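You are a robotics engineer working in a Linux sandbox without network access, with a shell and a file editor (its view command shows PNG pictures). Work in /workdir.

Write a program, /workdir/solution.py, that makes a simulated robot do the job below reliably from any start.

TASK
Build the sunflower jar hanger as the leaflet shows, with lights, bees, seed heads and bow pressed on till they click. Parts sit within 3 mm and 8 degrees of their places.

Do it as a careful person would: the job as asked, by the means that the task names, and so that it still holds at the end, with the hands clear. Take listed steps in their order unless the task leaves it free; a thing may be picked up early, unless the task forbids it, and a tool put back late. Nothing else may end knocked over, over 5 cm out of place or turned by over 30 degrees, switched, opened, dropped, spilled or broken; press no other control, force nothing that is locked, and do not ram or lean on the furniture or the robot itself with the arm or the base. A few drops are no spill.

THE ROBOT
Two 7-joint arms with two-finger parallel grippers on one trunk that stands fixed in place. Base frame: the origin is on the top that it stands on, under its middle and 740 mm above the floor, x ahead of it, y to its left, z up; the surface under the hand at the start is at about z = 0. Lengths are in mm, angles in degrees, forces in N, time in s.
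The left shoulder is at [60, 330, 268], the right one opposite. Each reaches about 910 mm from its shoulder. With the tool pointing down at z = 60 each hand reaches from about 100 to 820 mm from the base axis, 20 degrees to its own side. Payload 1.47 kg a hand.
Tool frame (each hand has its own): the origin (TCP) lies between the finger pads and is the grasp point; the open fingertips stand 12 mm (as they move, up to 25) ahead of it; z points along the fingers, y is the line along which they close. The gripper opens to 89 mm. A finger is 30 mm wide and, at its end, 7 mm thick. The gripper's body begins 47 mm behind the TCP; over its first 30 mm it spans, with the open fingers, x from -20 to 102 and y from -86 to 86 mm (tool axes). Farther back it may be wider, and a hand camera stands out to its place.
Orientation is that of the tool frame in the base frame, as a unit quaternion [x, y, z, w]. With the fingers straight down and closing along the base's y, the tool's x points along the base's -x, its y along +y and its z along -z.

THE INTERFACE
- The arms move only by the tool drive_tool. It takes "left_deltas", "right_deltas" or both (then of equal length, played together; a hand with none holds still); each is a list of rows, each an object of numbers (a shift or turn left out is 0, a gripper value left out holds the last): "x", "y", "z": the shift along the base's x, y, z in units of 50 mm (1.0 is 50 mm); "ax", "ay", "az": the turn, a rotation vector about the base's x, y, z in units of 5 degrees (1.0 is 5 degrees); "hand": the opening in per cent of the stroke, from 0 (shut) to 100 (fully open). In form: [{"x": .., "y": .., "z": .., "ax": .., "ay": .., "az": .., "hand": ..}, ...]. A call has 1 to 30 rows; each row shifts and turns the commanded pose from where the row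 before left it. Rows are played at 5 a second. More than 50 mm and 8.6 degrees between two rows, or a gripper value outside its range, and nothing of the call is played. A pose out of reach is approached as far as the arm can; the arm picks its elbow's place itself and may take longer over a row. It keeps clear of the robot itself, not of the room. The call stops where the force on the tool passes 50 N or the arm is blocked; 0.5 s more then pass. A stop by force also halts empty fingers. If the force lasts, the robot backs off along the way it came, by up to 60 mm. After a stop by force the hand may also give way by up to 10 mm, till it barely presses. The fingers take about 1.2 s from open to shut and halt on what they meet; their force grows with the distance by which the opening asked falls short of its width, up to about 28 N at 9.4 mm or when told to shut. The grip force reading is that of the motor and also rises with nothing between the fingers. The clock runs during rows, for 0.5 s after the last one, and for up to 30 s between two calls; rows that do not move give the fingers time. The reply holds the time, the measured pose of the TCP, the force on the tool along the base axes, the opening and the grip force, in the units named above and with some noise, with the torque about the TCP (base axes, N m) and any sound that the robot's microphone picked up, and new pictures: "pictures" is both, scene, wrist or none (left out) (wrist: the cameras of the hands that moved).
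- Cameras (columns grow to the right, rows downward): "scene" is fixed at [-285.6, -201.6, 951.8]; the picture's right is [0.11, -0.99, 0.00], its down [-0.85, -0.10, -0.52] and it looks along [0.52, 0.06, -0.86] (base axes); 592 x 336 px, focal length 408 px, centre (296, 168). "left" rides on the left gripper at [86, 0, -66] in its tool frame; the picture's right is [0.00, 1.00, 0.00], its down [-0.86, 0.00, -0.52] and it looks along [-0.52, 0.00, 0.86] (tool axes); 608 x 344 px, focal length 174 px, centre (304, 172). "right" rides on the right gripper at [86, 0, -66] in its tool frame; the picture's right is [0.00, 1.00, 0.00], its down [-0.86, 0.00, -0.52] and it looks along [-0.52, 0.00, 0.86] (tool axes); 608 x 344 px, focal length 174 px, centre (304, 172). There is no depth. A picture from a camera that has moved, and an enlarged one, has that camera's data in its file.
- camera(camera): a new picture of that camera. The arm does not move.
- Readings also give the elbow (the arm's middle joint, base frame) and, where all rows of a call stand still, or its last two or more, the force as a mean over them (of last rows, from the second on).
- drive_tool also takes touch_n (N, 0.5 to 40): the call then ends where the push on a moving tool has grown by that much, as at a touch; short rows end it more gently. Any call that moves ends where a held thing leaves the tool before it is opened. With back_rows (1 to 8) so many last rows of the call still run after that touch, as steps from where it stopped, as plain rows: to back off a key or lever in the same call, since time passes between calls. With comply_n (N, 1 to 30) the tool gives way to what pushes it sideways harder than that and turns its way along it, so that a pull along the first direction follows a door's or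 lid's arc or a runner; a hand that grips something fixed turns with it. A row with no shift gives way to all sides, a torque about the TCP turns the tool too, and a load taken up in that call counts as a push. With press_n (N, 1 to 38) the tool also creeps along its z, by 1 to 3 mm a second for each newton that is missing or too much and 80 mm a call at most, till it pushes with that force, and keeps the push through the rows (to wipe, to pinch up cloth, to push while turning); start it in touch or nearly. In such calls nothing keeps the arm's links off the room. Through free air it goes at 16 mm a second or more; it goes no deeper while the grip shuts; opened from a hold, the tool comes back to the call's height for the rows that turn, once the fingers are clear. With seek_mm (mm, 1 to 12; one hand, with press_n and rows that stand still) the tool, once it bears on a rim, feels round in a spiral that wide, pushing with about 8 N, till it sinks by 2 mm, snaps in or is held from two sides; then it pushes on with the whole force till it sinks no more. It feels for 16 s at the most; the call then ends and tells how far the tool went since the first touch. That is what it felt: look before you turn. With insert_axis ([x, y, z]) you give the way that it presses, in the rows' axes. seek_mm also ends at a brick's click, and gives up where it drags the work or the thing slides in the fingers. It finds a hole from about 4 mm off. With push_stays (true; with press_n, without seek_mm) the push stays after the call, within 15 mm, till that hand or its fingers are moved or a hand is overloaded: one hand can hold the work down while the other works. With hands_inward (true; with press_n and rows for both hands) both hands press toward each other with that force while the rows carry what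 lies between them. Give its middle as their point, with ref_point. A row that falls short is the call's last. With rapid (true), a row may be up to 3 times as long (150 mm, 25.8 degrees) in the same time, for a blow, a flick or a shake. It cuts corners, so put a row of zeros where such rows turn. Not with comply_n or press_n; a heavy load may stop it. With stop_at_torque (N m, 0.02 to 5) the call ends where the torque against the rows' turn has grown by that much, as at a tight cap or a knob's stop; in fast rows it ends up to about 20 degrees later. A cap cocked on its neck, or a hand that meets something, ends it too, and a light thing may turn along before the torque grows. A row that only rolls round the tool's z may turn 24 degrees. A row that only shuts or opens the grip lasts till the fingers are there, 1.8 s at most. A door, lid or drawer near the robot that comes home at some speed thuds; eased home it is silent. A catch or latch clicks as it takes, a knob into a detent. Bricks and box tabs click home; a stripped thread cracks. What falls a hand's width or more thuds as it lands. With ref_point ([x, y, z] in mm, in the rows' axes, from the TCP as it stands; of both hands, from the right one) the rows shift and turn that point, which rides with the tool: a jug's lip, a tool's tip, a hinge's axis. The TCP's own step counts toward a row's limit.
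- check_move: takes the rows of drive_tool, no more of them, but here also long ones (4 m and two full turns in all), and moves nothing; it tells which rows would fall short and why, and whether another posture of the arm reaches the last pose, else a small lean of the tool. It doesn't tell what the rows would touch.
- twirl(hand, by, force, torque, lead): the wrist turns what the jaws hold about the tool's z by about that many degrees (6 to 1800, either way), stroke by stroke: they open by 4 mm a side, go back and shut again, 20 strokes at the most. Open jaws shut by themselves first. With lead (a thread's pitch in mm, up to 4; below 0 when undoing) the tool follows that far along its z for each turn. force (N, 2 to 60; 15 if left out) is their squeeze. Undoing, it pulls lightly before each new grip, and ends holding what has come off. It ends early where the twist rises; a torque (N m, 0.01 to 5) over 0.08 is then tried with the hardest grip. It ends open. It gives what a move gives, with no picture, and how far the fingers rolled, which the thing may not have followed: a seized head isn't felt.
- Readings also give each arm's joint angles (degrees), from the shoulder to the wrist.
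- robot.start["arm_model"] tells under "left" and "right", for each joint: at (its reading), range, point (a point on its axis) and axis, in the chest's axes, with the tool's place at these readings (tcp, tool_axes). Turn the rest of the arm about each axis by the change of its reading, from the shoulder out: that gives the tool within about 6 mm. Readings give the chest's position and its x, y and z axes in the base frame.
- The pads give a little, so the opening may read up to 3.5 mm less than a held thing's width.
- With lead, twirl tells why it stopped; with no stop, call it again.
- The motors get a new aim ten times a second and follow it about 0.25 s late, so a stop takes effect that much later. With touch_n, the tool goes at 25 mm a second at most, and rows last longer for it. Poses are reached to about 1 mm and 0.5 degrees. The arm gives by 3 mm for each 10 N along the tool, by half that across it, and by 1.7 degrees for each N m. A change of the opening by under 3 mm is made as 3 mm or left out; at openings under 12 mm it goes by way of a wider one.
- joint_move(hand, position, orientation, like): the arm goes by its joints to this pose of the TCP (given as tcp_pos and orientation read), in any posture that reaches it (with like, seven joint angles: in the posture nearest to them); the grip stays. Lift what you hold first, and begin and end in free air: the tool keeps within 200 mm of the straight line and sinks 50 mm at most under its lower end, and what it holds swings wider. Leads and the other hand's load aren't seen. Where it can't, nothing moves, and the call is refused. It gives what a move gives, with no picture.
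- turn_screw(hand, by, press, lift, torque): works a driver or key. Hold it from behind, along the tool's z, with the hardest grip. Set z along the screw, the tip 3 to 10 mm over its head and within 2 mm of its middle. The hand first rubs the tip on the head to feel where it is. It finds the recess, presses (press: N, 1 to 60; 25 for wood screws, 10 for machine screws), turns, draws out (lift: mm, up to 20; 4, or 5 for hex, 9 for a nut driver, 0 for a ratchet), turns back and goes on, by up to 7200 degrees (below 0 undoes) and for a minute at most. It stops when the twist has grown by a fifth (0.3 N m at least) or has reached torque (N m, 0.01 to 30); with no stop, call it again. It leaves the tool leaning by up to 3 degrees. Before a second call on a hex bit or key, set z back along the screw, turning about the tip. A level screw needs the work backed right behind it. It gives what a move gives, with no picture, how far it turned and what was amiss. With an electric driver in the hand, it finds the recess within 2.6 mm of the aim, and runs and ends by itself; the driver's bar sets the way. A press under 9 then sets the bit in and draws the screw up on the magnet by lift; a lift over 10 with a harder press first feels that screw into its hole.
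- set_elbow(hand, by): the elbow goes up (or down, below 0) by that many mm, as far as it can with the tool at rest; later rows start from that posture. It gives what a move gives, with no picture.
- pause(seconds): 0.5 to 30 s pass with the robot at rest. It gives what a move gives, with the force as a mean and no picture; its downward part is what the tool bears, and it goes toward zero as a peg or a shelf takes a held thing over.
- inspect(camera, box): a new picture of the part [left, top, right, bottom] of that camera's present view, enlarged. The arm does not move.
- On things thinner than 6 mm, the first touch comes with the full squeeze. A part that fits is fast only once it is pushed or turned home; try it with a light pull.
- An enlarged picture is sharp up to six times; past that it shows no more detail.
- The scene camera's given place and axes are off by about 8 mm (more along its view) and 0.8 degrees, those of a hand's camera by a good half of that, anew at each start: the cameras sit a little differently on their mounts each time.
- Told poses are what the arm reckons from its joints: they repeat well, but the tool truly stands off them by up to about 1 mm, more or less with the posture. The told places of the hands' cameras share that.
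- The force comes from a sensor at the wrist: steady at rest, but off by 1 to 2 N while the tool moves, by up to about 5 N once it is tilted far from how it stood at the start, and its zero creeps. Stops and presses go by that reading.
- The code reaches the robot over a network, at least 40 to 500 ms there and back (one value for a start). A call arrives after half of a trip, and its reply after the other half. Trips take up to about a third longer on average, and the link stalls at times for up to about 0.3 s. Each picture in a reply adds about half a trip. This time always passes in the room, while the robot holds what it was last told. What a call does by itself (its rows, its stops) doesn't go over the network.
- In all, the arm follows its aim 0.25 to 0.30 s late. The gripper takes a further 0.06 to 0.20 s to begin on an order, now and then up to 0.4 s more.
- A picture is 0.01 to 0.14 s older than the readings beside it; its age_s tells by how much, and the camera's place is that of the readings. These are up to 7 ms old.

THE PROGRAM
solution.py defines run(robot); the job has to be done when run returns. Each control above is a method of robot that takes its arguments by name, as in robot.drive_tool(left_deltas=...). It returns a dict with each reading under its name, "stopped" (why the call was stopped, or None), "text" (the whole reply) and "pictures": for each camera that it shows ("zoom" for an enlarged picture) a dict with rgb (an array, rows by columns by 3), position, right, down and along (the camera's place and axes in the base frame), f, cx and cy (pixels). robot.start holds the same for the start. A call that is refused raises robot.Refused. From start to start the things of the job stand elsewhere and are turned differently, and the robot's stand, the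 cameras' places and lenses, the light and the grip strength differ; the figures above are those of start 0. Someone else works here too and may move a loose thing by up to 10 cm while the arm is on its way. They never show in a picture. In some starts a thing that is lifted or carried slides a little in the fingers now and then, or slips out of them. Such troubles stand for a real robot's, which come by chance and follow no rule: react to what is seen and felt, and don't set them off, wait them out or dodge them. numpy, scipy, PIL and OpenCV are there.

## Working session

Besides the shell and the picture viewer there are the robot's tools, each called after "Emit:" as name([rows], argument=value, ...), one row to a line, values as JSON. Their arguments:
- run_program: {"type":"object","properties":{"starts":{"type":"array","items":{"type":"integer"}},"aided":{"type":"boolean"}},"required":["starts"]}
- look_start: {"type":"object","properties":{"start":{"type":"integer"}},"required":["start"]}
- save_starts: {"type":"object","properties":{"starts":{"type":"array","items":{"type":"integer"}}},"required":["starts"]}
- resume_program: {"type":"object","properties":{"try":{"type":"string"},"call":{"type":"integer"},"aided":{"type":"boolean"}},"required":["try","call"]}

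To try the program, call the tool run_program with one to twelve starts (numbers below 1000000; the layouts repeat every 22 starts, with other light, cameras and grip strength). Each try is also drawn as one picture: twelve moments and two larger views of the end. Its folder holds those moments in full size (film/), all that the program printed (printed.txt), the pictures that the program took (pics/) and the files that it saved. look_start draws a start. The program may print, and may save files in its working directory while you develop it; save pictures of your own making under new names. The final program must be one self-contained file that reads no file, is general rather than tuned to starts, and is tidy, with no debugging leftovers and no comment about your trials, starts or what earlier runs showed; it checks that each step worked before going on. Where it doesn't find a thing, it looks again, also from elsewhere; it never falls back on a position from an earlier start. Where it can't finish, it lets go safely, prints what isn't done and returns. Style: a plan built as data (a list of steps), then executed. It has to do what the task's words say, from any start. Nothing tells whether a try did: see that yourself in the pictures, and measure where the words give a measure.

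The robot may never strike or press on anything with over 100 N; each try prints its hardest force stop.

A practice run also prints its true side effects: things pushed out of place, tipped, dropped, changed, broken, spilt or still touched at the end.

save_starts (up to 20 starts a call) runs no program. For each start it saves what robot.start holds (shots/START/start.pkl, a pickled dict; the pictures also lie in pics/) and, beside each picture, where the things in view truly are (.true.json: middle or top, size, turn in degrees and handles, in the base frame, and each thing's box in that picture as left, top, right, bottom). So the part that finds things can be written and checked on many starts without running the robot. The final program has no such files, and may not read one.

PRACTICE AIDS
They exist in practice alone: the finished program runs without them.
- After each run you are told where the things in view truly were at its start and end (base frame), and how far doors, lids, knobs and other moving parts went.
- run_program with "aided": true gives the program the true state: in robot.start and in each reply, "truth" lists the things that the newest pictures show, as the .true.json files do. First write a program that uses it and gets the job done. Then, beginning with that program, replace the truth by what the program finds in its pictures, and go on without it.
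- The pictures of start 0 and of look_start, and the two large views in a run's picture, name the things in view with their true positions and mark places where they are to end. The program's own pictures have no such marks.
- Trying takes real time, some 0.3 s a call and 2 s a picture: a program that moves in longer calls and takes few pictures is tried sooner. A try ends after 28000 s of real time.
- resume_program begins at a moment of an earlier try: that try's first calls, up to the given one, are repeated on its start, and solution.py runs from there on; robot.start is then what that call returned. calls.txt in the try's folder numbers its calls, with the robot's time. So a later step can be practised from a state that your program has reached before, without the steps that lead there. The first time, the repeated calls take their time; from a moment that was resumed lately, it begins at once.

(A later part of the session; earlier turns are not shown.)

```bash
cd /workdir; cat dev/src/90_worker.py
```

```text
# ---------------------------------------------------------------- doing the work

# Offsets (along and across the jaws) at which a part that won't go on is tried in turn.
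NUDGES = [(0, 0), (0, 0), (1.2, 0), (-1.2, 0), (0, 1.2), (0, -1.2), (2.4, 0), (-2.4, 0)]


class Worker(Planner):
    """Picks the parts up, fits them and checks each step."""

    def __init__(self, robot):
        super().__init__(robot)
        self.held = None

    def load(self, hand):
        if self.held and self.held.hand == hand:
            cloud = self.held.thing.kind.shape.cloud
            cloud = cloud[np.unique(np.round(cloud / 12), axis=0, return_index=True)[1]]
            return np.c_[apply(inverse(self.held.tool), cloud), np.full(len(cloud), 5.0)]

    def open_wide(self, hand, width):
        """Open the fingers so that the camera sees past them, as far as there is room."""
        for opening in (max(width + 20, 64), width + 20):
            if self.space_for(hand, opening).hand_gap(self.tool(hand)[None])[0] > 0:
                return self.grip(hand, opening)

    def lower(self, hand, goal, force, step=1.5, beyond=2.0):
        """Go straight down till something is touched; returns how high the tool then stands over the goal."""
        self.shift(hand, [0, 0, goal[2, 3] - beyond - self.tool(hand)[2, 3]], step=step, touch_n=force, rest=2)
        return self.tool(hand)[2, 3] - goal[2, 3]

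    def pick(self, transfer):
        """Take a last look at the thing from close by, then grip and lift it."""
        hand, hold, name = transfer.hand, transfer.hold, transfer.thing.kind.name
        self.travel(hand, transfer.posture, transfer.opening)
        self.open_wide(hand, hold.width)
        expected = transfer.thing
        self.take_stock(self.look(hand), expected.middle, expected.kind.shape.radius + 55)
        planned = expected.pose @ transfer.tool
        options = [(thing, T) for thing in self.things if thing.kind is expected.kind and thing is not expected
                   for T in thing.kind.alike(thing.pose) if np.all(np.less(apart(T @ transfer.tool, planned), 20))]
        if not options:
            self.things = [thing for thing in self.things if thing is not expected]
            self.suspect(expected.middle, 90, 1.5)
            raise Trouble(f"the {name} isn't where it was")
        thing, T = min(options, key=lambda option: sum(apart(option[1] @ transfer.tool, planned)))
        goal = T @ transfer.tool
        way_down = np.array([raised(goal, by) for by in (0, 10, 20, 35)])
        if (any(thing.bears(other) for other in self.things)
                or self.space_for(hand, transfer.opening, (thing,)).hand_gap(way_down).min() < -0.8):
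            raise Trouble(f"there is no room for the fingers round the {name}")
        self.grip(hand, transfer.opening)
        self.move(hand, raised(goal, 22), rest=2)
        self.move(hand, raised(goal, 5), step=8, touch_n=4, rest=2)
        stopped = self.move(hand, goal, step=2, touch_n=4, rest=1)
        if apart(self.tool(hand), goal)[0] > 2.5:
            raise Trouble(f"the fingers can't get down beside the {name}")
        if stopped:
            self.shift(hand, [0, 0, 1])
        if not hold.suits(self.grip(hand, 0)):
            self.grip(hand, transfer.opening)
            raise Trouble(f"the fingers didn't close on the {name}")
        self.things.remove(thing)
        self.held = replace(transfer, thing=thing, tool=inverse(T) @ self.tool(hand))
        self.held.tool[:3, 3] -= self.held.tool[:3, 1] * ((self.held.tool[:3, 3] - transfer.tool[:3, 3]) @ self.held.tool[:3, 1])
        self.shift(hand, [0, 0, HOVER], step=15)

    def in_hand(self):
        """The held part, where it is taken to be."""
        held = self.held
        if self.opening(held.hand) < held.hold.width - 7 - held.hold.yields:
            raise Dropped(f"the {held.thing.kind.name} is no longer in the fingers")
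        return Thing(held.thing.kind, self.tool(held.hand) @ inverse(held.tool))

    def sight_held(self, whole):
        """Measure how the part sits in the fingers; returns it."""
        held, tool, guess = self.held, self.tool(self.held.hand), self.in_hand()
        picture = replace(self.enlarge(whole, guess.points, 10), gloom=0.3)
        thing, quality = refine([picture], guess, [2, 2, 1, 2, 2, 2], (3, 1.5, 0.7))
        if quality < GOOD + 0.1:
            slid = [Thing(guess.kind, tool @ twist([x, 0, z, 0, pitch, 0]) @ inverse(held.tool))
                    for x, z in ((0, 0), (-6, 0), (6, 0), (0, 5)) for pitch in (0, -12, 12)]
            thing, quality = max([(thing, quality + 0.1)] + [
                refine([picture], start, [4, 4, 4, 6, 6, 4], (5, 3, 1.5, 0.7)) for start in slid], key=lambda found: found[1])
        if quality < FAIR:
            raise Trouble(f"the {guess.kind.name} can't be made out in the fingers")
        held.tool = inverse(thing.pose) @ tool
        return thing

    def carry(self, poses):
        """Bring the held part over the easiest of these poses; returns its number."""
        held = self.held
        for self.ease in (0.0, 0.6, 1.3):
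            space = self.space_for(held.hand, held.hold.width + 8)
            costs, postures = self.costs(space, raised(np.array(poses), 2 * self.ease), held.tool[None])
            if np.isfinite(costs.min()):
                self.travel(held.hand, postures[np.argmin(costs), 0])
                return np.argmin(costs)
        raise Trouble(f"the {held.thing.kind.name} can't be brought to its place in this grip")

    def release(self, *spares):
        held = self.held
        self.held = None
        for spare in spares:
            self.grip(held.hand, held.hold.width + spare)
        self.shift(held.hand, [0, 0, HOVER], step=15)

    def set_down(self):
        """Put the held part on its free spot of the table."""
        held, hand = self.held, self.held.hand
        self.carry([held.spot])
        whole = self.look(hand)
        thing, placed = self.in_hand(), Thing(held.thing.kind, held.spot)
        self.take_stock(whole, placed.middle, 120, covered=[thing])
        goal = held.spot @ held.tool
        if (cKDTree(self.obstacles(())[:, :2]).query(placed.cloud[:, :2])[0].min() < 8
                or self.space_for(hand, held.hold.width + 12).hand_gap(raised(goal, 2)[None])[0] < -0.8):
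            raise Trouble(f"the spot for the {thing.kind.name} isn't free")
        self.move(hand, raised(goal, 7), step=10, touch_n=5, rest=1)
        if all(self.lower(hand, goal, force, 1.2, 3) > 3 for force in (2, 4)):
            raise Trouble(f"the {thing.kind.name} can't be set down")
        self.release(9, 12)
        self.things.append(placed)

    def insert(self, step):
        """Lower the held part onto its pin or into its hole, and let go once it is there."""
        held, hand = self.held, self.held.hand
        seats = step.kind.alike(step.seat)
        seat = seats[self.carry(self.board.pose @ seats)]
        for nudge in NUDGES:
            self.move(hand, raised(self.board.pose @ seat @ held.tool, step.entry + 12), step=15, touch_n=8)
            whole = self.look(hand)
            self.sight_board(whole, apply(self.board.pose, seat[:3, 3]), [self.sight_held(whole)])
            goal = self.board.pose @ seat @ held.tool
            goal[:2, 3] += turned(np.array(nudge, float), yaw_of(goal))
            if apart(self.tool(hand), raised(goal, step.entry + 12))[0] > 25:
                raise Trouble("the board has moved")
            for height in (6, 2.5):
                self.move(hand, raised(goal, step.entry + height), step=4, rest=2)
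            left = self.lower(hand, goal, 4)
            if 3 < left < step.entry - 8:
                left = self.lower(hand, goal, 8)
            if left < min(step.entry - 2.2, 4) and self.sits(step, self.in_hand(), self.look(hand), 4):
                return self.release(8)
            self.shift(hand, [0, 0, step.entry + 6 - left], step=8)
        held.troubles += 1
        raise Trouble(f"the {step.kind.name} won't go on")

    def sits(self, step, guess, whole, within):
        """Whether the picture shows the part, taken to be at the guess, within that distance of its seat."""
        picture = replace(self.enlarge(whole, guess.points, 12), gloom=0.4)
        thing, quality = refine([picture], guess, [2, 2, 1, 2, 2, 4], (4, 2, 1, 0.7), BOARD_TOP - guess.pose[2, 3])
        return quality > FAIR and np.all(np.less(off_seat(thing, self.board.pose @ step.seat), (within, 7)))

    def press(self, step, hand):
        """Push the part home with the shut fingertips; returns the hand that did so and how far the part went down."""
        top = apply(self.board.pose @ step.seat, [0, 0, step.kind.shape.height])
        tools = np.array([pose(top + fingertip(0) * UP, downward(yaw_of(self.tool(hand)) + 180 + yaw)) for yaw in AROUND])
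        options = [(cost + 2 * (arm != hand), arm, tool, q) for arm in HANDS
                   for cost, q, tool in zip(*self.space_for(arm, 0).reach(tools, self.joints(arm), 45), tools)]
        cost, hand, goal, q = min(options, key=lambda option: option[0])
        if np.isinf(cost):
            raise Trouble(f"no hand can press on the {step.kind.name}")
        if np.abs(q - self.joints(hand)).max() > 20:
            self.travel(hand, q, 0)
        self.grip(hand, 0)
        self.move(hand, raised(goal, 8), step=15, touch_n=8, rest=3)
        idle, clicks = self.force(hand), self.clicks
        before = self.lower(hand, goal, 3, 1.2, 4)
        touch, pushed = self.tool(hand)[:3, 3], np.zeros(3)
        for load in (10, 20, 29, 37, 43, 45):
            push = (give(hand, self.joints(hand)) @ (self.force(hand) - idle - load * UP)
                    + (touch - self.tool(hand)[:3, 3]) * [1, 1, 0])
            if self.clicks > clicks or self.shift(hand, push, rest=3):
                break
            pushed += push
        self.shift(hand, -pushed, step=5)
        self.move(hand, raised(goal, before + 4), rest=1)
        after = self.lower(hand, goal, 3, 1.2, 4)
        self.shift(hand, [0, 0, HOVER - 10])
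        return hand, before - after

    def check(self, step, hand):
        """Look at the board; returns whether the part sits on it as it should."""
        seated = Thing(step.kind, self.board.pose @ step.seat)
        self.open_wide(hand, step.kind.holds[0].width)
        whole = self.look(hand)
        self.sight_board(whole, seated.middle, [seated])
        return self.sits(step, Thing(step.kind, self.board.pose @ step.seat), whole, 2.5)

    def fit_part(self, step):
        """Insert the held part, press it home if it clicks, and make sure that it sits."""
        hand, clicks = self.held.hand, self.clicks
        self.insert(step)
        for _ in range(3 * step.clicks):
            if self.clicks == clicks:
                hand, _ = self.press(step, hand)
        if self.check(step, hand) or self.clicks > clicks:
            return self.done.append(step)
        self.suspect(apply(self.board.pose, step.seat[:3, 3]), 60, 2)
        raise Trouble(f"the {step.kind.name} doesn't sit right")

    def next_transfer(self, step):
        """Plan the next transfer, looking round till there is one."""
        for _ in range(14):
            transfer = self.plan(step)
            if transfer:
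                return transfer
            self.survey()
        raise Trouble(f"no {step.kind.name} can be found that a hand can take")

    def recover(self, trouble):
        """Get the hands clear after trouble, and note where a lost part may lie."""
        if self.held and isinstance(trouble, Dropped):
            self.suspect(self.tool(self.held.hand)[:3, 3], 120, 3)
            self.held = None
            self.call("pause", seconds=2)
        for hand in HANDS:
            self.rise(hand)
        if self.held:
            self.held.troubles += 1

    def carry_out(self, step):
        """Do one step of the plan, trying again after trouble."""
        troubles, transfers = 0, 0
        while step not in self.done:
            try:
                if not self.held:
                    transfers += 1
                    self.pick(self.next_transfer(step))
                if self.held.troubles > (self.held.spot is None):
                    self.held = self.aside([self.held]) or self.held
                if self.held.spot is None:
                    self.fit_part(step)
                else:
                    self.set_down()
            except Trouble as trouble:
                print(f"{step.name}: {trouble}")
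                troubles += 1
                self.recover(trouble)
            if step not in self.done and (troubles > 9 or transfers > 15):
                raise Trouble(f"the {step.name} can't be fitted")


def off_seat(thing, seat):
    """How far, and by what angle, a thing lies from its seat."""
    if not thing.kind.turns:
        return norm(thing.pose[:3, 3] - seat[:3, 3]), lean_of(inverse(seat) @ thing.pose)
    distances, angles = apart(thing.kind.alike(seat), thing.pose)
    return distances[0], angles.min()
```

```bash
cd /workdir; cat dev/src/10_shapes.py
```

```text
# ---------------------------------------------------------------- what the things look like

# Paints: colour as a share of the table's, the least and most that light and shade make of it, and its scatter.
PAINTS = {
    "table": (1.0, 1.0, 1.0, 0.5, 1.5, 0.045), "white": (1.16, 1.17, 1.19, 0.5, 1.2, 0.06),
    "black": (0.29, 0.28, 0.29, 0.3, 1.4, 0.07), "check": (0.5, 0.5, 0.5, 0.2, 1.5, 0.07),
    "hole": (0.25, 0.25, 0.25, 0.0, 1.4, 0.12), "blue": (0.69, 0.92, 1.0, 0.3, 1.25, 0.07),
    "green": (0.44, 0.65, 0.39, 0.25, 1.6, 0.06), "red": (0.72, 0.29, 0.32, 0.3, 1.6, 0.07),
    "brown": (0.56, 0.36, 0.27, 0.3, 1.3, 0.06), "raffia": (0.72, 0.49, 0.35, 0.4, 1.4, 0.06),
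    "orange": (1.1, 0.68, 0.24, 0.4, 1.55, 0.07), "yellow": (1.14, 0.95, 0.29, 0.4, 1.5, 0.08),
    "honey": (1.3, 1.0, 0.54, 0.6, 1.2, 0.1), "pink": (1.31, 1.21, 1.15, 0.65, 1.15, 0.08),
    "ochre": (1.09, 0.84, 0.27, 0.45, 1.25, 0.1), "gold": (0.91, 0.72, 0.44, 0.45, 1.25, 0.07),
    "cream": (1.2, 1.1, 0.8, 0.55, 1.2, 0.08), "wood": (1.0, 0.86, 0.68, 0.45, 1.3, 0.07),
    "brass": (0.55, 0.52, 0.25, 0.4, 1.6, 0.12)}
PALETTE = np.array(list(PAINTS.values()), np.float32)


def oval(rx, ry=None, at=(0, 0), count=28):
    angles = np.linspace(0, 2 * np.pi, count, endpoint=False)
    return np.c_[rx * np.cos(angles), (ry or rx) * np.sin(angles)] + at


def rounded(x0, x1, half, r):
    """A rectangle with rounded corners."""
    arcs = [np.roll(oval(r, count=48), -12 * k, 0)[:13] + corner for k, corner in enumerate(
        [(x1 - r, half - r), (x0 + r, half - r), (x0 + r, r - half), (x1 - r, r - half)])]
    return np.vstack([np.r_[np.linspace(arcs[k - 1][-1], arcs[k][0], 10)[1:-1], arcs[k]] for k in range(4)])


def level(outline, z):
    return np.c_[outline, np.full(len(outline), float(z))]


def turned(outline, degrees):
    return outline @ about(2, degrees)[:2, :2].T


def slab(outline, z0, z1, paint, layer=0, side=None):
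    """The sides and the top face of a flat convex body."""
    return [(np.vstack([level(outline, z0), level(outline, z1)]), side or paint, layer),
            (level(outline, z1), paint, layer + 1)]


def lathe(profile, paint, layer=0, at=(0, 0)):
    """A round body, given by radii and heights."""
    return [(np.vstack([level(oval(r, at=at), z) for r, z in profile]), paint, layer)]


def spots(places, radius, z, paint, layer):
    return [(level(oval(radius, at=at), z), paint, layer) for at in places]


class Shape:
    """A thing as convex pieces (points, paint, layer); a later layer covers an earlier one."""

    def __init__(self, pieces):
        self.pieces = pieces
        self.points = np.vstack([piece[0] for piece in pieces])
        self.first = np.cumsum([0] + [len(piece[0]) for piece in pieces])
        self.middles = np.array([(piece[0].min(0) + piece[0].max(0)) / 2 for piece in pieces])
        self.paints = np.array([list(PAINTS).index(piece[1]) for piece in pieces] + [-1])
        self.layers = np.array([piece[2] for piece in pieces] + [-1])
        self.radius, self.height = norm(self.points[:, :2]).max(), self.points[:, 2].max()
        self.outline = ConvexHull(self.points[:, :2])
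        self.area = self.outline.volume

    def above(self, z):
        """The shape without what lies under that height."""
        return Shape([(np.maximum(points, [-np.inf, -np.inf, z]), paint, layer) for points, paint, layer in self.pieces])

    @cached_property
    def cloud(self):
        """Points that cover the thing from above and from the sides."""
        rows = []
        for points, _, _ in self.pieces:
            low, high = points.min(0), points.max(0)
            hull = ConvexHull(points[:, :2])
            grid = np.mgrid[low[0]:high[0]:3, low[1]:high[1]:3].reshape(2, -1).T
            rows.append(level(grid[(grid @ hull.equations[:, :2].T + hull.equations[:, 2]).max(1) < 0], high[2]))
            rows += [level(points[hull.vertices, :2], z) for z in np.arange(high[2], low[2], -6)]
        rows = np.vstack(rows)
        return rows[np.unique(np.round(rows / 2), axis=0, return_index=True)[1]]


def leaf_shape():
    x = np.linspace(-30, 30, 21)
    y = np.sqrt(41.1 ** 2 - x ** 2) - 28.1
    return Shape(slab(np.vstack([np.c_[x, y], np.c_[x, -y]]), 0, 9, "green") + spots([(-12, 0), (12, 0)], 3, 9, "hole", 2))


def plate_shape():
    outline = np.vstack([turned(oval(2.0, at=(28.7, 0), count=24)[[-2, -1, 0, 1, 2]], 30 + 60 * k) for k in range(6)])
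    dots = [(-16.2, 6.3), (-16.2, -13.0), (6.8, -19.0), (10.0, 0.0)]
    return Shape(slab(outline, 0, 9, "honey", side="raffia") + spots(dots, 5.7, 9, "pink", 2)
                 + spots([(-21, -9), (-21, 9)], 2.4, 9, "hole", 3))


def band_shape():
    return Shape(slab(rounded(-16, 16, 75, 5.3), 0.3, 11, "raffia") + spots([(0, -42), (0, 42)], 3.45, 11, "hole", 2))


def ring_shape(radius, paint):
    petal = radius * np.array([[0, 0], [0.7605, -0.1736], [0.9, -0.1], [1, 0], [0.9, 0.1], [0.7605, 0.1736]])
    pieces = [piece for k in range(14) for piece in slab(turned(petal, k * 360 / 14), 0, 3, paint)]
    return Shape(pieces + slab(oval(12), 3, 12, paint, 2) + spots([(0, 0)], 3.4, 12, "hole", 4))


def head_shape(radius, paint):
    return Shape(lathe([(radius, 0), (radius, 9.3), (radius - 3, 12)], paint))


def bee_shape():
    cuts, pieces = [-16, -10.55, -7.1, -3.85, 3.9, 7.45, 11.55, 16], []
    for k, ends in enumerate(zip(cuts, cuts[1:])):
        rim = np.vstack([np.sqrt(1 - (x / 16) ** 2) * oval(8.4, 5)[:15] @ [[0, 1, 0], [0, 0, 1]] + [x, 0, 9]
                         for x in np.linspace(*ends, 7)])
        pieces.append((np.vstack([rim, rim * [1, 1, 0]]), ("black", "ochre")[k % 2], 0))
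    wing = turned(oval(7.5, 3.65), 28) + (1, 4.8)
    return Shape(pieces + [(np.vstack([level(wing, 13.5), level(wing, 14.7)]) * [1, side, 1], "white", 1) for side in (-1, 1)])


def light_shape():
    dome = [(6.55 * np.cos(a), 27.6 + 6.55 * np.sin(a)) for a in np.linspace(0, 1.5, 6)]
    return Shape(lathe([(5.1, 0), (6, 1.2), (6, 23.8)], "white") + lathe([(6.35, 23.8)] + dome, "cream"))


def bow_shape():
    along = np.array([0.04, 0.2, 0.4, 0.6, 0.75, 0.87, 0.95, 0.99, 1])
    half, top = 11.8 - 5.4 * (1 - along) ** 1.7, 6.6 * np.sqrt(1 - (2 * along ** 1.62 - 1) ** 2)
    loop = np.vstack([np.c_[a * half, 6.15 + 22.85 * along, 7.8 + b * top] for a in (-1, 1) for b in (-1, 1)])
    pieces = [(np.array([[6.5, 2, 3.6], [5, 8.7, 3.6], [27.1, 19, 2.9], point]), "check", 0)
              for point in ([28.1, 27.4, 2.9], [35.1, 15.8, 2.9])]
    for k, x in enumerate(range(-15, 15, 5)):
        stripe = loop[np.tile(half, 4) > min(abs(x), abs(x + 5))]
        pieces.append((np.clip(stripe, [x, 0, 0], [x + 5, 50, 50]), ("check", "black")[k % 2], 1 + (0 < k < 5)))
    return Shape([(cloth * [1, side, 1], paint, layer) for cloth, paint, layer in pieces for side in (-1, 1)]
                 + lathe([(8, 0), (8, 12.4), (5.05, 16.3)], "gold", 2) + spots([(0, 0)], 5.05, 16.3, "gold", 3))


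BOARD_TOP = 12.0
LIGHT_HOLES = [(-56, 84), (36, 91), (136, 80), (-24, -86), (72, -88)]
BAND_PINS = [(-139, 42), (-139, -42)]
PLATE_PINS = [(-103, -43), (-103, -61)]
BEE_PINS = [(-70, 14), (-22, -40), (134, -76)]
LEAF_PLACES = [(68, 64, 20), (124, 22, 62), (34, -58, 15)]
POSTS = {"large": (2, 36), "small": (90, -32)}


def board_shape():
    def pin(at, radius, top, paint, foot=BOARD_TOP):
        return lathe([(radius, foot), (radius, top - 1.2), (radius - 0.8, top)], paint, 4, at)

    body, neck = rounded(-112.3, 160, 105, 37), rounded(-160, -90, 70, 6.5)
    pieces = slab(body, 0, BOARD_TOP, "blue") + slab(neck, 0, BOARD_TOP, "blue")
    pieces += spots(LIGHT_HOLES, 6, BOARD_TOP, "hole", 2)
    pieces += pin(BAND_PINS[0], 3, 29, "wood") + pin(BAND_PINS[1], 3, 23, "wood")
    for at in PLATE_PINS + BEE_PINS:
        pieces += pin(at, 1.85, 20.7 if at in PLATE_PINS else 17.3, "brass")
    for x, y, yaw in LEAF_PLACES:
        for at in turned(np.array([[-12, 0], [12, 0]]), yaw) + (x, y):
            pieces += pin(at, 2.45, 20.8, "wood")
    for at in POSTS.values():
        pieces += slab(oval(14, at=at), BOARD_TOP, 22, "wood", 2) + pin(at, 3, 53, "wood", 22)
    return Shape(pieces)


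def rack_shape():
    return Shape(slab(rounded(-20, 20, 90, 3), 0, 16, "wood") + spots([(0, y) for y in range(-72, 73, 36)], 6.5, 16, "hole", 2))


def fingertip(opening):
    """How far the fingertips stand ahead of the TCP."""
    return np.sqrt(55.0 ** 2 - (opening / 2 - 8.5) ** 2) - 29.8


UPRIGHT = np.eye(4)


@dataclass(eq=False)
class Hold:
    """A way to grip a thing that rests on a level surface."""
    width: float
    jaws: tuple  # yaws of the hand
    band: tuple  # heights between which the pads bear on it
    at: tuple = (0.0, 0.0)
    tilts: tuple = (0, 14, -14, 27, -28, -42)
    rest: np.ndarray = field(default_factory=lambda: UPRIGHT)
    yields: float = 0.0  # by how much it may be squashed
    cost: float = 0.0

    def suits(self, opening):
        """Whether shut fingers that stand this far apart may be holding it."""
        return self.width - 7 - self.yields < opening < self.width + 3

    @cached_property
    def tools(self):
        """The tool's poses, in the thing's frame."""
        x, z = np.mgrid[-15:16, 0:38].reshape(2, -1)
        tools = []
        for R in (downward(yaw, tilt) for tilt in self.tilts for yaw in self.jaws):
            pad = np.c_[x, 0 * x, fingertip(self.width) - z] @ R.T
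            height = self.band[0] - pad[:, 2].min()
            bearing = pad[pad[:, 2] + height < self.band[1], :2].mean(0)
            tools.append(inverse(self.rest) @ pose((*(self.at - bearing), height), R))
        return np.array(tools)


@dataclass(eq=False)
class Kind:
    """A sort of thing, and how it is recognised and handled."""
    name: str
    shape: Shape
    turns: int  # into how many like sectors it falls about its upright axis; 0 if it is round
    clear: float  # share of its edges that a good picture shows
    holds: tuple = ()
    guesses: int = 1  # how many turns of it look much alike
    deck: float = 0.0  # height of its top, if other things can lie on it

    @cached_property
    def rests(self):
        """The ways in which it may lie on a level surface."""
        return list({id(rest): rest for rest in [UPRIGHT, *(hold.rest for hold in self.holds)]}.values())

    def yaws(self, step):
        """Turns that differ in looks, about step degrees apart."""
        period = 360 / self.turns if self.turns else step
        return np.linspace(0, period, max(round(period / step), 1), endpoint=False)

    def alike(self, T):
        """The poses in which it would lie just as in T."""
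        return np.array([T @ flat(yaw=yaw) for yaw in np.linspace(0, 360, self.turns or 12, endpoint=False)])


AROUND = tuple(range(0, 360, 30))
LYING = flat(z=6.2) @ pose(R=about(1, 89.0)) @ flat(z=-27.5)
BOARD = Kind("board", board_shape(), 1, 0.72, guesses=2, deck=BOARD_TOP)
RACK = Kind("rack", rack_shape(), 2, 0.72, deck=16)
LEAF = Kind("leaf", leaf_shape(), 2, 0.9, (Hold(26, (0, 180), (1.8, 9)), Hold(60, (90, 270), (1.8, 9), cost=4)))
PLATE = Kind("plate", plate_shape(), 1, 0.78, (Hold(54, tuple(range(30, 360, 60)), (1.8, 9)),), 6, deck=9)
BAND = Kind("band", band_shape(), 2, 0.85, (Hold(32, (90, 270), (1.8, 11)),), deck=11)
BEE = Kind("bee", bee_shape(), 1, 0.77, (Hold(19, (0, 180), (1.8, 14)), Hold(32, (90, 270), (1.8, 9), cost=4)), 4)
LIGHT = Kind("light", light_shape(), 0, 0.66, (
    Hold(13, AROUND, (14, 32)),
    Hold(13, (0, 180), (1.2, 12.4), (-3.8, 0), (25, 22, 0, -25, -45, -65), LYING),
    Hold(34, (90, 270), (1.2, 12.4), (-10.5, 0), (0, 25, -25, -45, -60), LYING, cost=2)), 18)
RINGS = {(size, paint): Kind(f"{size} {paint} ring", ring_shape(radius, paint), 14, 0.77,
                             (Hold(24, tuple(np.arange(14) * 360 / 14), (4.6, 12)),))
         for size, paint, radius in [("large", "orange", 48), ("large", "yellow", 40),
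                                     ("small", "orange", 36), ("small", "yellow", 29)]}
HEADS = {size: Kind(f"{paint} seed head", head_shape(radius, paint), 0, 0.93, (Hold(2 * radius, AROUND, (1.8, 9.3)),))
         for size, paint, radius in [("large", "red", 18), ("small", "brown", 14)]}
BOW = Kind("bow", bow_shape(), 1, 0.62, (
    Hold(20, (90, 270), (6, 14), yields=7), Hold(58, (0, 180), (4, 12), (-4, 0), yields=10, cost=4)), 6)
LOOSE_KINDS = [RACK, LEAF, PLATE, BAND, BEE, LIGHT, BOW, *RINGS.values(), *HEADS.values()]


@dataclass(eq=False)
class Thing:
    kind: Kind
    pose: np.ndarray

    @property
    def points(self):
        return apply(self.pose, self.kind.shape.points)

    @property
    def cloud(self):
        return apply(self.pose, self.kind.shape.cloud)

    @property
    def middle(self):
        points = self.points
        return (points.min(0) + points.max(0)) / 2

    @property
    def rest(self):
        """The way of lying that is nearest to its pose."""
        return max(self.kind.rests, key=lambda rest: rest[2, :3] @ self.pose[2, :3])

    def covers(self, point):
        """Whether the point lies over or under the thing."""
        sides = self.kind.shape.outline.equations
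        return (sides[:, :2] @ apply(inverse(self.pose), point)[:2] + sides[:, 2]).max() < 0

    def bears(self, other):
        """Whether the other thing lies on this one."""
        return other.middle[2] > self.middle[2] + 4 and self.covers(other.middle)
```

```bash
cd /workdir; cat dev/src/20_arm.py dev/src/30_space.py dev/src/60_body.py
```

```text
# ---------------------------------------------------------------- the robot's build

HANDS = ("left", "right")
OTHER = {"left": "right", "right": "left"}
SHOULDER = {"left": np.array([60.0, 330.0, 268.0]), "right": np.array([60.0, -330.0, 268.0])}
SENSE = {"left": np.array([-1, 1, -1, 1, -1, 1, -1]), "right": np.ones(7)}
AXES = (2, 1, 2, 1, 2, 1, 2)
LINKS = np.array([[0, 0, 0], [0, 0, 0], [52.5, 0, 293], [-77.5, 0, 342.5], [0, 0, 0], [-76, 0, 247], [0, 0, 0]])
LIMITS = np.array([[-175, 175], [-116, 118], [-175, 175], [30, 181], [-175, 175], [-95, 178], [-175, 175]])
TOOL_AXES = about(2, 180.0)
CAMERA_MOUNT = pose((86, 0, -66), about(1, -31.1) @ about(2, 90.0))
STROKE = 88.9

# Balls that fill the links: joint that carries it, centre from that joint, radius.
ARM_BALLS = np.array([
    [0, 0, 55, 0, 62], [0, 0, -55, 0, 62], [1, 0, 50, 90, 58], [1, 0, -50, 90, 58], [1, 0, 0, 170, 56],
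    [2, 25, 0, 235, 60], [3, 0, 50, 0, 66], [3, 0, -50, 0, 66], [3, -60, 45, 60, 66], [3, -60, -45, 60, 66],
    [3, -77, 0, 130, 52], [3, -77, 0, 195, 50], [4, 0, 40, -80, 48], [4, 0, -40, -80, 48],
    [4, 0, 45, 0, 50], [4, 0, -45, 0, 50], [5, -76, 0, -10, 52], [5, -76, 0, 50, 48]])
SHOULDER_BALLS, WRIST_BALLS = slice(0, 5), slice(12, 18)
FIXED_BALLS = np.array(
    [[60 + x, y, z, r] for y in (-330, 330) for x, z, r in
     [(0, -5, 68), (0, 50, 56), (0, 100, 56), (0, 150, 56), (0, 200, 60), (-80, 30, 40)]]
    + [[0, 0, z, 58] for z in (10, 50)] + [[x, 0, 103, 34] for x in (-85, -45, 0, 42)]
    + [[-9 - 152 * k, 0, 113 + 600 * k, 34] for k in np.linspace(0, 1, 15)] + [[-130, 0, 860, 110]])


def hand_balls(opening):
    """Balls that fill the hand (tool frame): those of the finger pads, and the others."""
    tip, y = fingertip(opening), opening / 2
    pads = [[x, s * (y + 3.5), tip - z, 3.8] for s in (-1, 1) for x in (-11.5, -4, 4, 11.5) for z in (3.8, 11)]
    pads += [[x, s * (y + 5.5), tip - z, 6.5] for s in (-1, 1) for x in (-9, 0, 9) for z in (20, 32)]
    rest = [[0, s * dy, z, r] for s in (-1, 1) for dy, z, r in [
        (y + 12, tip - 46, 15), (y + 23, tip - 62, 17), (y + 38, tip - 73, 15), (30, -72, 28), (y / 2 + 30, -85, 22), (16, -105, 36)]]
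    rest += [[-42, side, z, 17] for side in (-7, 7) for z in (-91, -107)] + [[0, 44, -163, 11]]
    rest += [[0, 0, -135, 46], [0, 0, -165, 42], [90, 0, -82, 25], [66, 0, -100, 10], [48, 0, -113, 10]]
    return np.array(pads), np.array(rest, float)


def chain(hand, q):
    """Axes and places of the seven joints, and the tool's pose, for rows of joint angles."""
    q = np.atleast_2d(q) * SENSE[hand]
    R, p = np.eye(3), np.tile(SHOULDER[hand], (len(q), 1))
    frames, places = [], []
    for i in range(7):
        R = R @ about(AXES[i], q[:, i])
        frames.append(R)
        places.append(p)
        p = p + R @ LINKS[i]
    T = np.tile(np.eye(4), (len(q), 1, 1))
    T[:, :3, :3], T[:, :3, 3] = R @ TOOL_AXES, p
    return np.stack(frames, 1), np.stack(places, 1), T


def link_balls(frames, places):
    joint = ARM_BALLS[:, 0]
    return places[:, joint] + np.einsum("nkij,kj->nki", frames[:, joint], ARM_BALLS[:, 1:4])


def follow(hand, q, goal, steps=4):
    """The joint angles to which a straight move leads: the arm takes the least joint motion."""
    q = np.array(q, float, ndmin=2)
    for left in [*range(steps, 0, -1), 1, 1]:
        frames, places, T = chain(hand, q)
        axes = frames[:, range(7), :, AXES].swapaxes(0, 1) * SENSE[hand][:, None]
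        J = np.concatenate([np.cross(axes, T[:, None, :3, 3] - places) / 1000, axes], -1)
        error = difference(T, goal) * np.repeat([1e-3, np.pi / 180], 3) / left
        q += np.degrees(J @ np.linalg.solve(J.swapaxes(1, 2) @ J + 1e-5 * np.eye(6), error[..., None]))[..., 0]
    return q


def give(hand, q):
    """How far the downward tool gives way for each newton on it, as a matrix."""
    frames, places, T = chain(hand, q)
    J = np.cross(frames[0, range(7), :, AXES], T[0, :3, 3] - places[0]) / 1000
    return J.T @ J + np.diag([0.12, 0.12, 0.28])


def slack(q):
    """Degrees left to the nearest joint limit."""
    return np.minimum(q - LIMITS[:, 0], LIMITS[:, 1] - q).min(-1)


def postures(hand, tools, least_slack):
    """Joint angles that reach the tool poses, and for each row the index of its pose."""
    upper, fore = LINKS[2], LINKS[3]
    rolls = np.arange(-168.0, 169.0, 6.0)
    index, q7 = np.repeat(np.arange(len(tools)), len(rolls)), np.tile(rolls, len(tools))
    R6 = tools[index, :3, :3] @ TOOL_AXES @ about(2, -q7)
    wrist = tools[index, :3, 3] - R6 @ LINKS[5] - SHOULDER[hand]
    bend = (norm(wrist) ** 2 - upper @ upper - fore @ fore) / (2 * norm(upper) * norm(fore))
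    q4 = np.degrees(np.arccos(np.clip(bend, -1, 1)) + np.arctan2(upper[0], upper[2]) - np.arctan2(fore[0], fore[2]))
    line = unit(upper + about(1, q4) @ fore)
    across = np.cross([0, 1.0, 0], line)
    forearm = about(1, q4) @ UP
    w = unit(wrist)
    slope = np.sum(R6[:, :, 1] * w, -1)
    e1 = unit(R6[:, :, 1] - slope[:, None] * w)
    cos = -np.sum(forearm * line, -1) * slope / (np.sum(forearm * across, -1) * np.sqrt(1.000001 - slope ** 2))
    k = np.flatnonzero((np.abs(bend) < 1) & (np.abs(cos) < 1))
    rows = []
    for side in (1, -1):
        n = cos[k, None] * e1[k] + side * np.sqrt(1 - cos[k, None] ** 2) * np.cross(w[k], e1[k])
        R3 = (np.stack([n, np.cross(w[k], n), w[k]], -1)
              @ np.stack([across[k], np.cross(line[k], across[k]), line[k]], 1))
        rest = (R3 @ about(1, q4[k])).swapaxes(1, 2) @ R6[k]
        for s in (1, -1):
            q = np.degrees(np.column_stack([
                np.arctan2(s * R3[:, 1, 2], s * R3[:, 0, 2]), s * np.arccos(np.clip(R3[:, 2, 2], -1, 1)),
                np.arctan2(s * R3[:, 2, 1], -s * R3[:, 2, 0]), np.radians(q4[k]),
                np.arctan2(-rest[:, 0, 1], rest[:, 1, 1]), np.arctan2(-rest[:, 2, 0], rest[:, 2, 2]),
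                np.radians(q7[k])]))
            rows.append(q * SENSE[hand])
    q, index = np.concatenate(rows), np.tile(index[k], 4)
    keep = (slack(q) > least_slack) & (np.abs(q[:, 2]) < 110) & (np.abs(q[:, 4]) < 150)
    return q[keep], index[keep]


def awkwardness(q):
    """Low for a posture with the elbow up, away from the limits and from full stretch."""
    return ((q[:, 2] / 70) ** 2 + (q[:, 4] / 110) ** 2 + np.maximum(25 - slack(q), 0) / 15
            + np.maximum(np.abs(q[:, 1]) - 60, 0) / 40)
# ---------------------------------------------------------------- free space and paths

LEAFLET_SIZE, LEAFLET_LEAN = (428.0, 306.0), 30.0
# The work place as seen from the middle of the leaflet's foot (x into the leaflet, y to its left).
TABLE = ((-590.0, 205.0), (-650.0, 650.0))
WALLS = np.array([[-1.0, 0.0, 205.0], [0.0, 1.0, 765.0]])
HOVER = 60.0
RANDOM = np.random.default_rng(0)


def gap_between(a, radii_a, b, radii_b):
    """Least gap between two sets of balls, for each row of a."""
    squared = (a ** 2).sum(-1)[..., None] + (b ** 2).sum(-1)[..., None, :] - 2 * a @ np.swapaxes(b, -1, -2)
    return (np.sqrt(np.maximum(squared, 0)) - radii_a[:, None] - radii_b).min((-1, -2))


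class Space:
    """The room left for one arm, with a given opening and load, among the given things."""

    def __init__(self, hand, leaflet, other_balls, things, opening, load=None, refused=(), ease=0.0):
        self.hand, self.to_room, self.refused = hand, inverse(leaflet), refused
        self.ease = ease  # share of the margins that may be used up
        self.pads, self.rest = hand_balls(opening)
        self.load = np.zeros((0, 4)) if load is None else load
        self.robot = np.vstack([FIXED_BALLS, other_balls + [0, 0, 0, 18]])
        self.tree = cKDTree(things if len(things) else [[0, 0, -1e4]])

    def from_room(self, centres, radii):
        x, y, z = np.moveaxis(apply(self.to_room, centres), -1, 0)
        sin, cos = np.sin(np.radians(LEAFLET_LEAN)), np.cos(np.radians(LEAFLET_LEAN))
        front, along = z * sin - x * cos, x * sin + z * cos
        beyond = np.maximum(along - LEAFLET_SIZE[1], 0)
        profile = np.where(beyond > 0, np.hypot(front, beyond), front)
        profile = np.where(front < 0, np.maximum(z - LEAFLET_SIZE[1] * cos, 0), profile)
        gap = np.hypot(profile, np.maximum(np.abs(y) - LEAFLET_SIZE[0] / 2, 0))
        for a, b, c in WALLS:
            gap = np.minimum(gap, a * x + b * y + c)
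        return (gap - radii).min(-1)

    def from_things(self, centres, radii):
        gap = np.full(centres.shape[:-1], 100.0)
        low = centres[..., 2] - radii < 80
        gap[low] = self.tree.query(centres[low], distance_upper_bound=90)[0]
        return np.minimum((gap - radii).min(-1), 25)

    def hand_gap(self, tools):
        """Spare room round the hand at these tool poses; below 0 it is too tight."""
        small = np.vstack([self.pads, self.load])
        pads, rest = apply(tools, small[:, :3]), apply(tools, self.rest[:, :3])
        radii = self.rest[:, 3]
        return np.min([
            np.where((pads[..., 2] - small[:, 3])[:, :len(self.pads)].min(-1) > 0.5, 100, -1),
            self.from_room(pads, small[:, 3]) - 6 + 2 * self.ease,
            self.from_things(pads, small[:, 3]) - 1.5 + self.ease,
            gap_between(pads, small[:, 3], self.robot[:, :3], self.robot[:, 3]) - 4 + 6 * self.ease,
            self.from_room(rest, radii) - 8 + 4 * self.ease,
            self.from_things(rest, radii) - 4 + 2.5 * self.ease,
            (rest[..., 2] - radii).min(-1) - 6 + 3 * self.ease,
            gap_between(rest, radii, self.robot[:, :3], self.robot[:, 3]) - 6 + 11 * self.ease], 0)

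    def arm_gap(self, q):
        """Spare room round the arm's links in these postures."""
        frames, places, tools = chain(self.hand, q)
        links, radii = link_balls(frames, places), ARM_BALLS[:, 4]
        hand = np.vstack([self.rest, self.load, self.pads[::5]])
        front = np.concatenate([links[:, WRIST_BALLS], apply(tools, hand[:, :3])], 1)
        front_radii = np.concatenate([radii[WRIST_BALLS], hand[:, 3]])
        return np.min([
            self.from_room(links, radii) - 20, (links[..., 2] - radii).min(-1) - 25,
            self.from_things(links[:, WRIST_BALLS], radii[WRIST_BALLS]) - 4 - 7 * self.ease,
            gap_between(links[:, 5:], radii[5:], self.robot[:, :3], self.robot[:, 3]) - 10,
            gap_between(front, front_radii, links[:, SHOULDER_BALLS], radii[SHOULDER_BALLS]) - 6,
            gap_between(apply(tools, self.rest[-5:, :3]), self.rest[-5:, 3], links[:, 6:14], radii[6:14]) - 4], 0) + 10 * self.ease

    def gap(self, q):
        """Spare room in these postures, for an arm on its way over the table."""
        tools = chain(self.hand, q)[2]
        return np.min([self.arm_gap(q), self.hand_gap(tools), self.height(tools) - 25], 0)

    def height(self, tools):
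        """How high the hand and its load stand over the table."""
        balls = np.vstack([self.pads, self.rest, self.load])
        return (apply(tools, balls[:, :3])[..., 2] - balls[:, 3]).min(-1)

    def reach(self, tools, near=None, rise=HOVER):
        """For each tool pose: the cost of getting there from straight above, and the posture to begin in."""
        _, first, copies = np.unique(np.round(tools, 1).reshape(-1, 16) + 0.0, return_index=True, return_inverse=True, axis=0)
        tools, copies = np.reshape(tools, (-1, 4, 4))[first], copies.reshape(np.shape(tools)[:-2])
        costs, best = np.full(len(tools), np.inf), np.zeros((len(tools), 7))
        room = np.full(len(tools), np.inf)
        for height in np.linspace(0, rise, 6 if rise else 1):
            open_ = room > 0
            room[open_] = np.minimum(room[open_], self.hand_gap(raised(tools[open_], height)))
        open_ = np.flatnonzero(room > 0)
        q, index = postures(self.hand, tools[open_], 7 - 3 * self.ease)
        index = open_[index]
        cost = awkwardness(q) + np.maximum(5 - room[index], 0) / 4
        if near is not None:
            cost += np.abs(q - near).max(1) / 250 + np.abs(q - near).mean(1) / 100
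        for refused in self.refused:
            cost += 4 * np.exp(-(np.abs(q - refused).max(1) / 30) ** 2)
        order = np.lexsort((cost, index))
        q, index, cost = q[order], index[order], cost[order]
        rank = np.arange(len(q)) - np.searchsorted(index, index)
        for low, high in ((0, 2), (2, 10), (10, 50)):
            k = np.flatnonzero((rank >= low) & (rank < high) & np.isinf(costs[index]))
            gap = self.arm_gap(q[k]) if len(k) else np.zeros(0)
            k, gap = k[gap > 0], gap[gap > 0]
            if not len(k):
                continue
            goal = raised(tools[index[k]], rise)
            above = follow(self.hand, q[k], goal, 2)
            gap = np.minimum(gap, self.arm_gap(above))
            good = (gap > 0) & (slack(above) > 5 - 2 * self.ease) & (apart(chain(self.hand, above)[2], goal)[0] < 1)
            for i, total, start in zip(index[k][good], (cost[k] + np.maximum(15 - gap, 0) / 15)[good], above[good]):
                if total < costs[i]:
                    costs[i], best[i] = total, start
        return costs[copies], best[copies]

    def route(self, start, goal):
        """Postures that lead from start to goal by straight moves of the joints, or None."""
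        ends = np.array([start, goal])
        need = np.minimum(self.gap(ends), 10) - 1.5
        if need[1] < -16:
            return None

        def free(a, b):
            q = np.linspace(a, b, int(np.abs(b - a).max() / 2.5) + 3)
            close = np.abs(q[:, None] - ends).max(-1) < 12
            return np.all(self.gap(q) > np.where(close, need, max(need.min(), 4)).min(-1))

        if free(start, goal):
            return [start, goal]
        tools = chain(self.hand, ends)[2]
        lifted = [follow(self.hand, ends, raised(tools, by)) for by in (40, 100, 200)]
        folded = [ends * [1, 0, 0, 0, 0, 0, 1] + [0, q2, 0, q4, 0, 180 - q2 - q4, 0]
                  for q2, q4 in ((-30, 120), (-10, 80), (0, 45))]
        mixed = [np.where(np.arange(7) == 6, pair[::-1], pair) for pair in lifted[1:] + folded]
        share = RANDOM.random((80, 1))
        scattered = share * lifted[1][0] + (1 - share) * lifted[1][1] + RANDOM.normal(0, 22, (80, 7))
        nodes = np.vstack(lifted + folded + mixed + [scattered])
        nodes = nodes[slack(nodes) > 3]
        nodes = np.vstack([ends, nodes[self.gap(nodes) > 2]])
        length = np.abs(nodes[:, None] - nodes) @ [1, 1.5, 1, 1, 0.5, 0.5, 0.3] + 25
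        queue, done = [(0.0, 0.0, [0])], set()
        while queue:
            _, so_far, way = heapq.heappop(queue)
            here = way[-1]
            if here in done or (len(way) > 1 and not free(nodes[way[-2]], nodes[here])):
                continue
            if here == 1:
                return list(nodes[way])
            done.add(here)
            for k in set(range(len(nodes))) - done:
                heapq.heappush(queue, (so_far + length[here, k] + length[k, 1] * (k != 1),
                                       so_far + length[here, k], way + [k]))
        return None


def short_legs(hand, a, b):
    """Cut a straight move of the joints into legs on which the tool runs nearly straight."""
    p = chain(hand, np.linspace(a, b, 15))[2][:, :3, 3]
    bulge = norm(p - np.linspace(p[0], p[-1], 15)).max()
    if bulge < 110 and p[:, 2].min() > min(p[0, 2], p[-1, 2]) - 25 and np.abs(b - a).max() < 170:
        return [b]
    return short_legs(hand, a, (a + b) / 2) + short_legs(hand, (a + b) / 2, b)
# ---------------------------------------------------------------- driving the robot

class Body:
    """The robot's controls, in poses and mm."""

    def __init__(self, robot):
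        self.robot, self.reading = robot, robot.start
        self.mount_error = {hand: np.eye(4) for hand in HANDS}
        self.calibrated, self.clicks = set(), 0

    def call(self, control, **arguments):
        try:
            reply = getattr(self.robot, control)(**arguments)
        except self.robot.Refused as refusal:
            raise Refusal(f"{control} was refused: {refusal}") from None
        if "left_tcp_pos" in reply:
            self.reading = reply
        self.clicks += any(sound in str(reply.get("heard")) for sound in ("snap", "click"))
        if "left the tool" in (reply.get("stopped") or ""):
            raise Dropped("the part slipped out of the fingers")
        return reply

    def tool(self, hand):
        return pose(self.reading[hand + "_tcp_pos"], Rotation.from_quat(self.reading[hand + "_orientation"]).as_matrix())

    def joints(self, hand):
        return np.array(self.reading[hand + "_joint angles"], float)

    def opening(self, hand):
        return float(self.reading[hand + "_grip_width"])

    def force(self, hand):
        return np.array(self.reading[hand + "_wrist_force"], float)

    def balls(self, hand, q=None):
        """Balls that fill that arm and its hand, as it stands or in the posture q."""
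        frames, places, tools = chain(hand, self.joints(hand) if q is None else q)
        pads, rest = hand_balls(self.opening(hand))
        small = np.vstack([rest, pads[::5]])
        return np.vstack([np.c_[link_balls(frames, places)[0], ARM_BALLS[:, 4]],
                          np.c_[apply(tools[0], small[:, :3]), small[:, 3]]])

    def shift(self, hand, change, step=25.0, opening=None, rest=0, **options):
        """Move by a shift and a rotation vector in rows of that step; returns why it stopped, or None."""
        change = np.r_[change, np.zeros(6 - len(change))]
        count = int(np.clip(np.ceil(max(norm(change[:3]) / step, norm(change[3:]) / 6)), 1, 30 - rest))
        row = dict(zip(("x", "y", "z", "ax", "ay", "az"), (change / count / np.repeat([50, 5], 3)).tolist()))
        if opening is not None:
            row["hand"] = float(np.clip(100 * opening / STROKE, 0, 100))
        return self.call("drive_tool", **{hand + "_deltas": [row] * count + [{}] * rest}, **options)["stopped"]

    def move(self, hand, goal, **options):
        return self.shift(hand, difference(self.tool(hand), goal), **options)

    def grip(self, hand, opening):
        self.shift(hand, [], opening=opening)
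        return self.opening(hand)

    def swing(self, hand, q, splits=3):
        """Go by the joints to that posture, in shorter legs if need be; returns why it stopped, or None."""
        T = chain(hand, q)[2][0]
        try:
            return self.call("joint_move", hand=hand, position=T[:3, 3].tolist(), like=q.tolist(),
                             orientation=Rotation.from_matrix(T[:3, :3]).as_quat().tolist())["stopped"]
        except Refusal:
            if not splits:
                raise
        return self.swing(hand, (self.joints(hand) + q) / 2, splits - 1) or self.swing(hand, q, splits - 1)

    def picture(self, data, hand):
        """Wrap a whole picture, with the camera's calibration applied and the robot marked in it."""
        axes = np.column_stack([data["right"], data["down"], data["along"]])
        camera = pose(data["position"], Rotation.from_matrix(axes).as_matrix())
        p = Picture(data["rgb"], camera, data["f"], np.array([data["cx"], data["cy"]]) - 0.5)
        if hand in HANDS:
            p.hand, p.tool, p.opening = hand, self.tool(hand), self.opening(hand)
            p.camera = camera @ self.mount_error[hand]
            p.hide_fingers(1.0 if hand in self.calibrated else 7.0)
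        for arm in HANDS:
            balls = self.balls(arm)
            p.hide_balls(balls[:12 if arm == hand else None] * [1, 1, 1, 0.85])
        p.hide_balls(FIXED_BALLS * [1, 1, 1, 0.8])
        colours = p.rgb[::2, ::2][p.hidden[::2, ::2] == 0]
        grey = colours[greyish(colours / np.array([153.0, 146.0, 152.0]), 0.13)]
        p.white = np.median(grey, 0) if len(grey) > 500 else np.array([153.0, 146.0, 152.0])
        return p

    def look(self, hand):
        """A new picture, taken once the arm has come to rest."""
        self.call("pause", seconds=0.5)
        return self.picture(self.call("camera", camera=hand)["pictures"][hand], hand)

    def enlarge(self, whole, points=None, margin=0.0, zoom=6.0, tiles=1):
        """The part of the present view round the points, pieced together from enlarged pictures."""
        size = np.array(whole.hidden.shape[::-1])
        low, high = np.zeros(2), size
        if points is not None:
            pixels, spread = whole.project(points), margin * whole.scale(points)[:, None]
            ahead = pixels[:, 0] > -1e4
            if not ahead.any():
                return whole
            low = np.clip((pixels - spread)[ahead].min(0), 0, size - 8)
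            high = np.clip((pixels + spread)[ahead].max(0), low + 8, size)
        zoom = min(zoom, tiles / ((high - low) / size).max())
        if zoom < 1.3:
            return whole
        tile = np.ceil(size / zoom - 1e-6).astype(int)
        count = np.minimum(np.ceil((high - low) / tile - 1e-6), tiles).astype(int)
        span = np.minimum(count * tile, size)
        corner = np.clip(np.round((low + high - span) / 2), 0, size - span).astype(int)
        k = (size / tile).min()
        part = np.s_[corner[1]:corner[1] + span[1], corner[0]:corner[0] + span[0]]
        rgb, hidden = (cv2.resize(a[part], None, fx=k, fy=k) for a in (whole.rgb, whole.hidden))
        result = replace(whole, rgb=rgb.copy(), hidden=hidden, f=whole.f * k, centre=(whole.centre - corner + 0.5) * k - 0.5)
        for index in np.ndindex(*count):
            start = corner + np.minimum(index * tile, span - tile)
            if whole.hidden[start[1]:start[1] + tile[1], start[0]:start[0] + tile[0]].mean() > 0.95:
                continue
            data = self.call("inspect", camera=whole.hand, box=np.r_[start, start + tile].tolist())["pictures"]["zoom"]
            factor = result.f / data["f"]
            warp = np.c_[factor * np.eye(2), result.centre - factor * (np.array([data["cx"], data["cy"]]) - 0.5)]
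            piece = cv2.warpAffine(data["rgb"], warp, rgb.shape[1::-1], flags=cv2.INTER_CUBIC, borderMode=cv2.BORDER_REPLICATE)
            inside = cv2.warpAffine(np.ones_like(data["rgb"][..., 0]), warp, rgb.shape[1::-1], flags=cv2.INTER_NEAREST)
            gain = np.array(cv2.mean(rgb, inside)[:3]) / np.maximum(cv2.mean(piece, inside)[:3], 1)
            cv2.copyTo(cv2.transform(piece, np.diag(gain)), inside, result.rgb)
        return result
```

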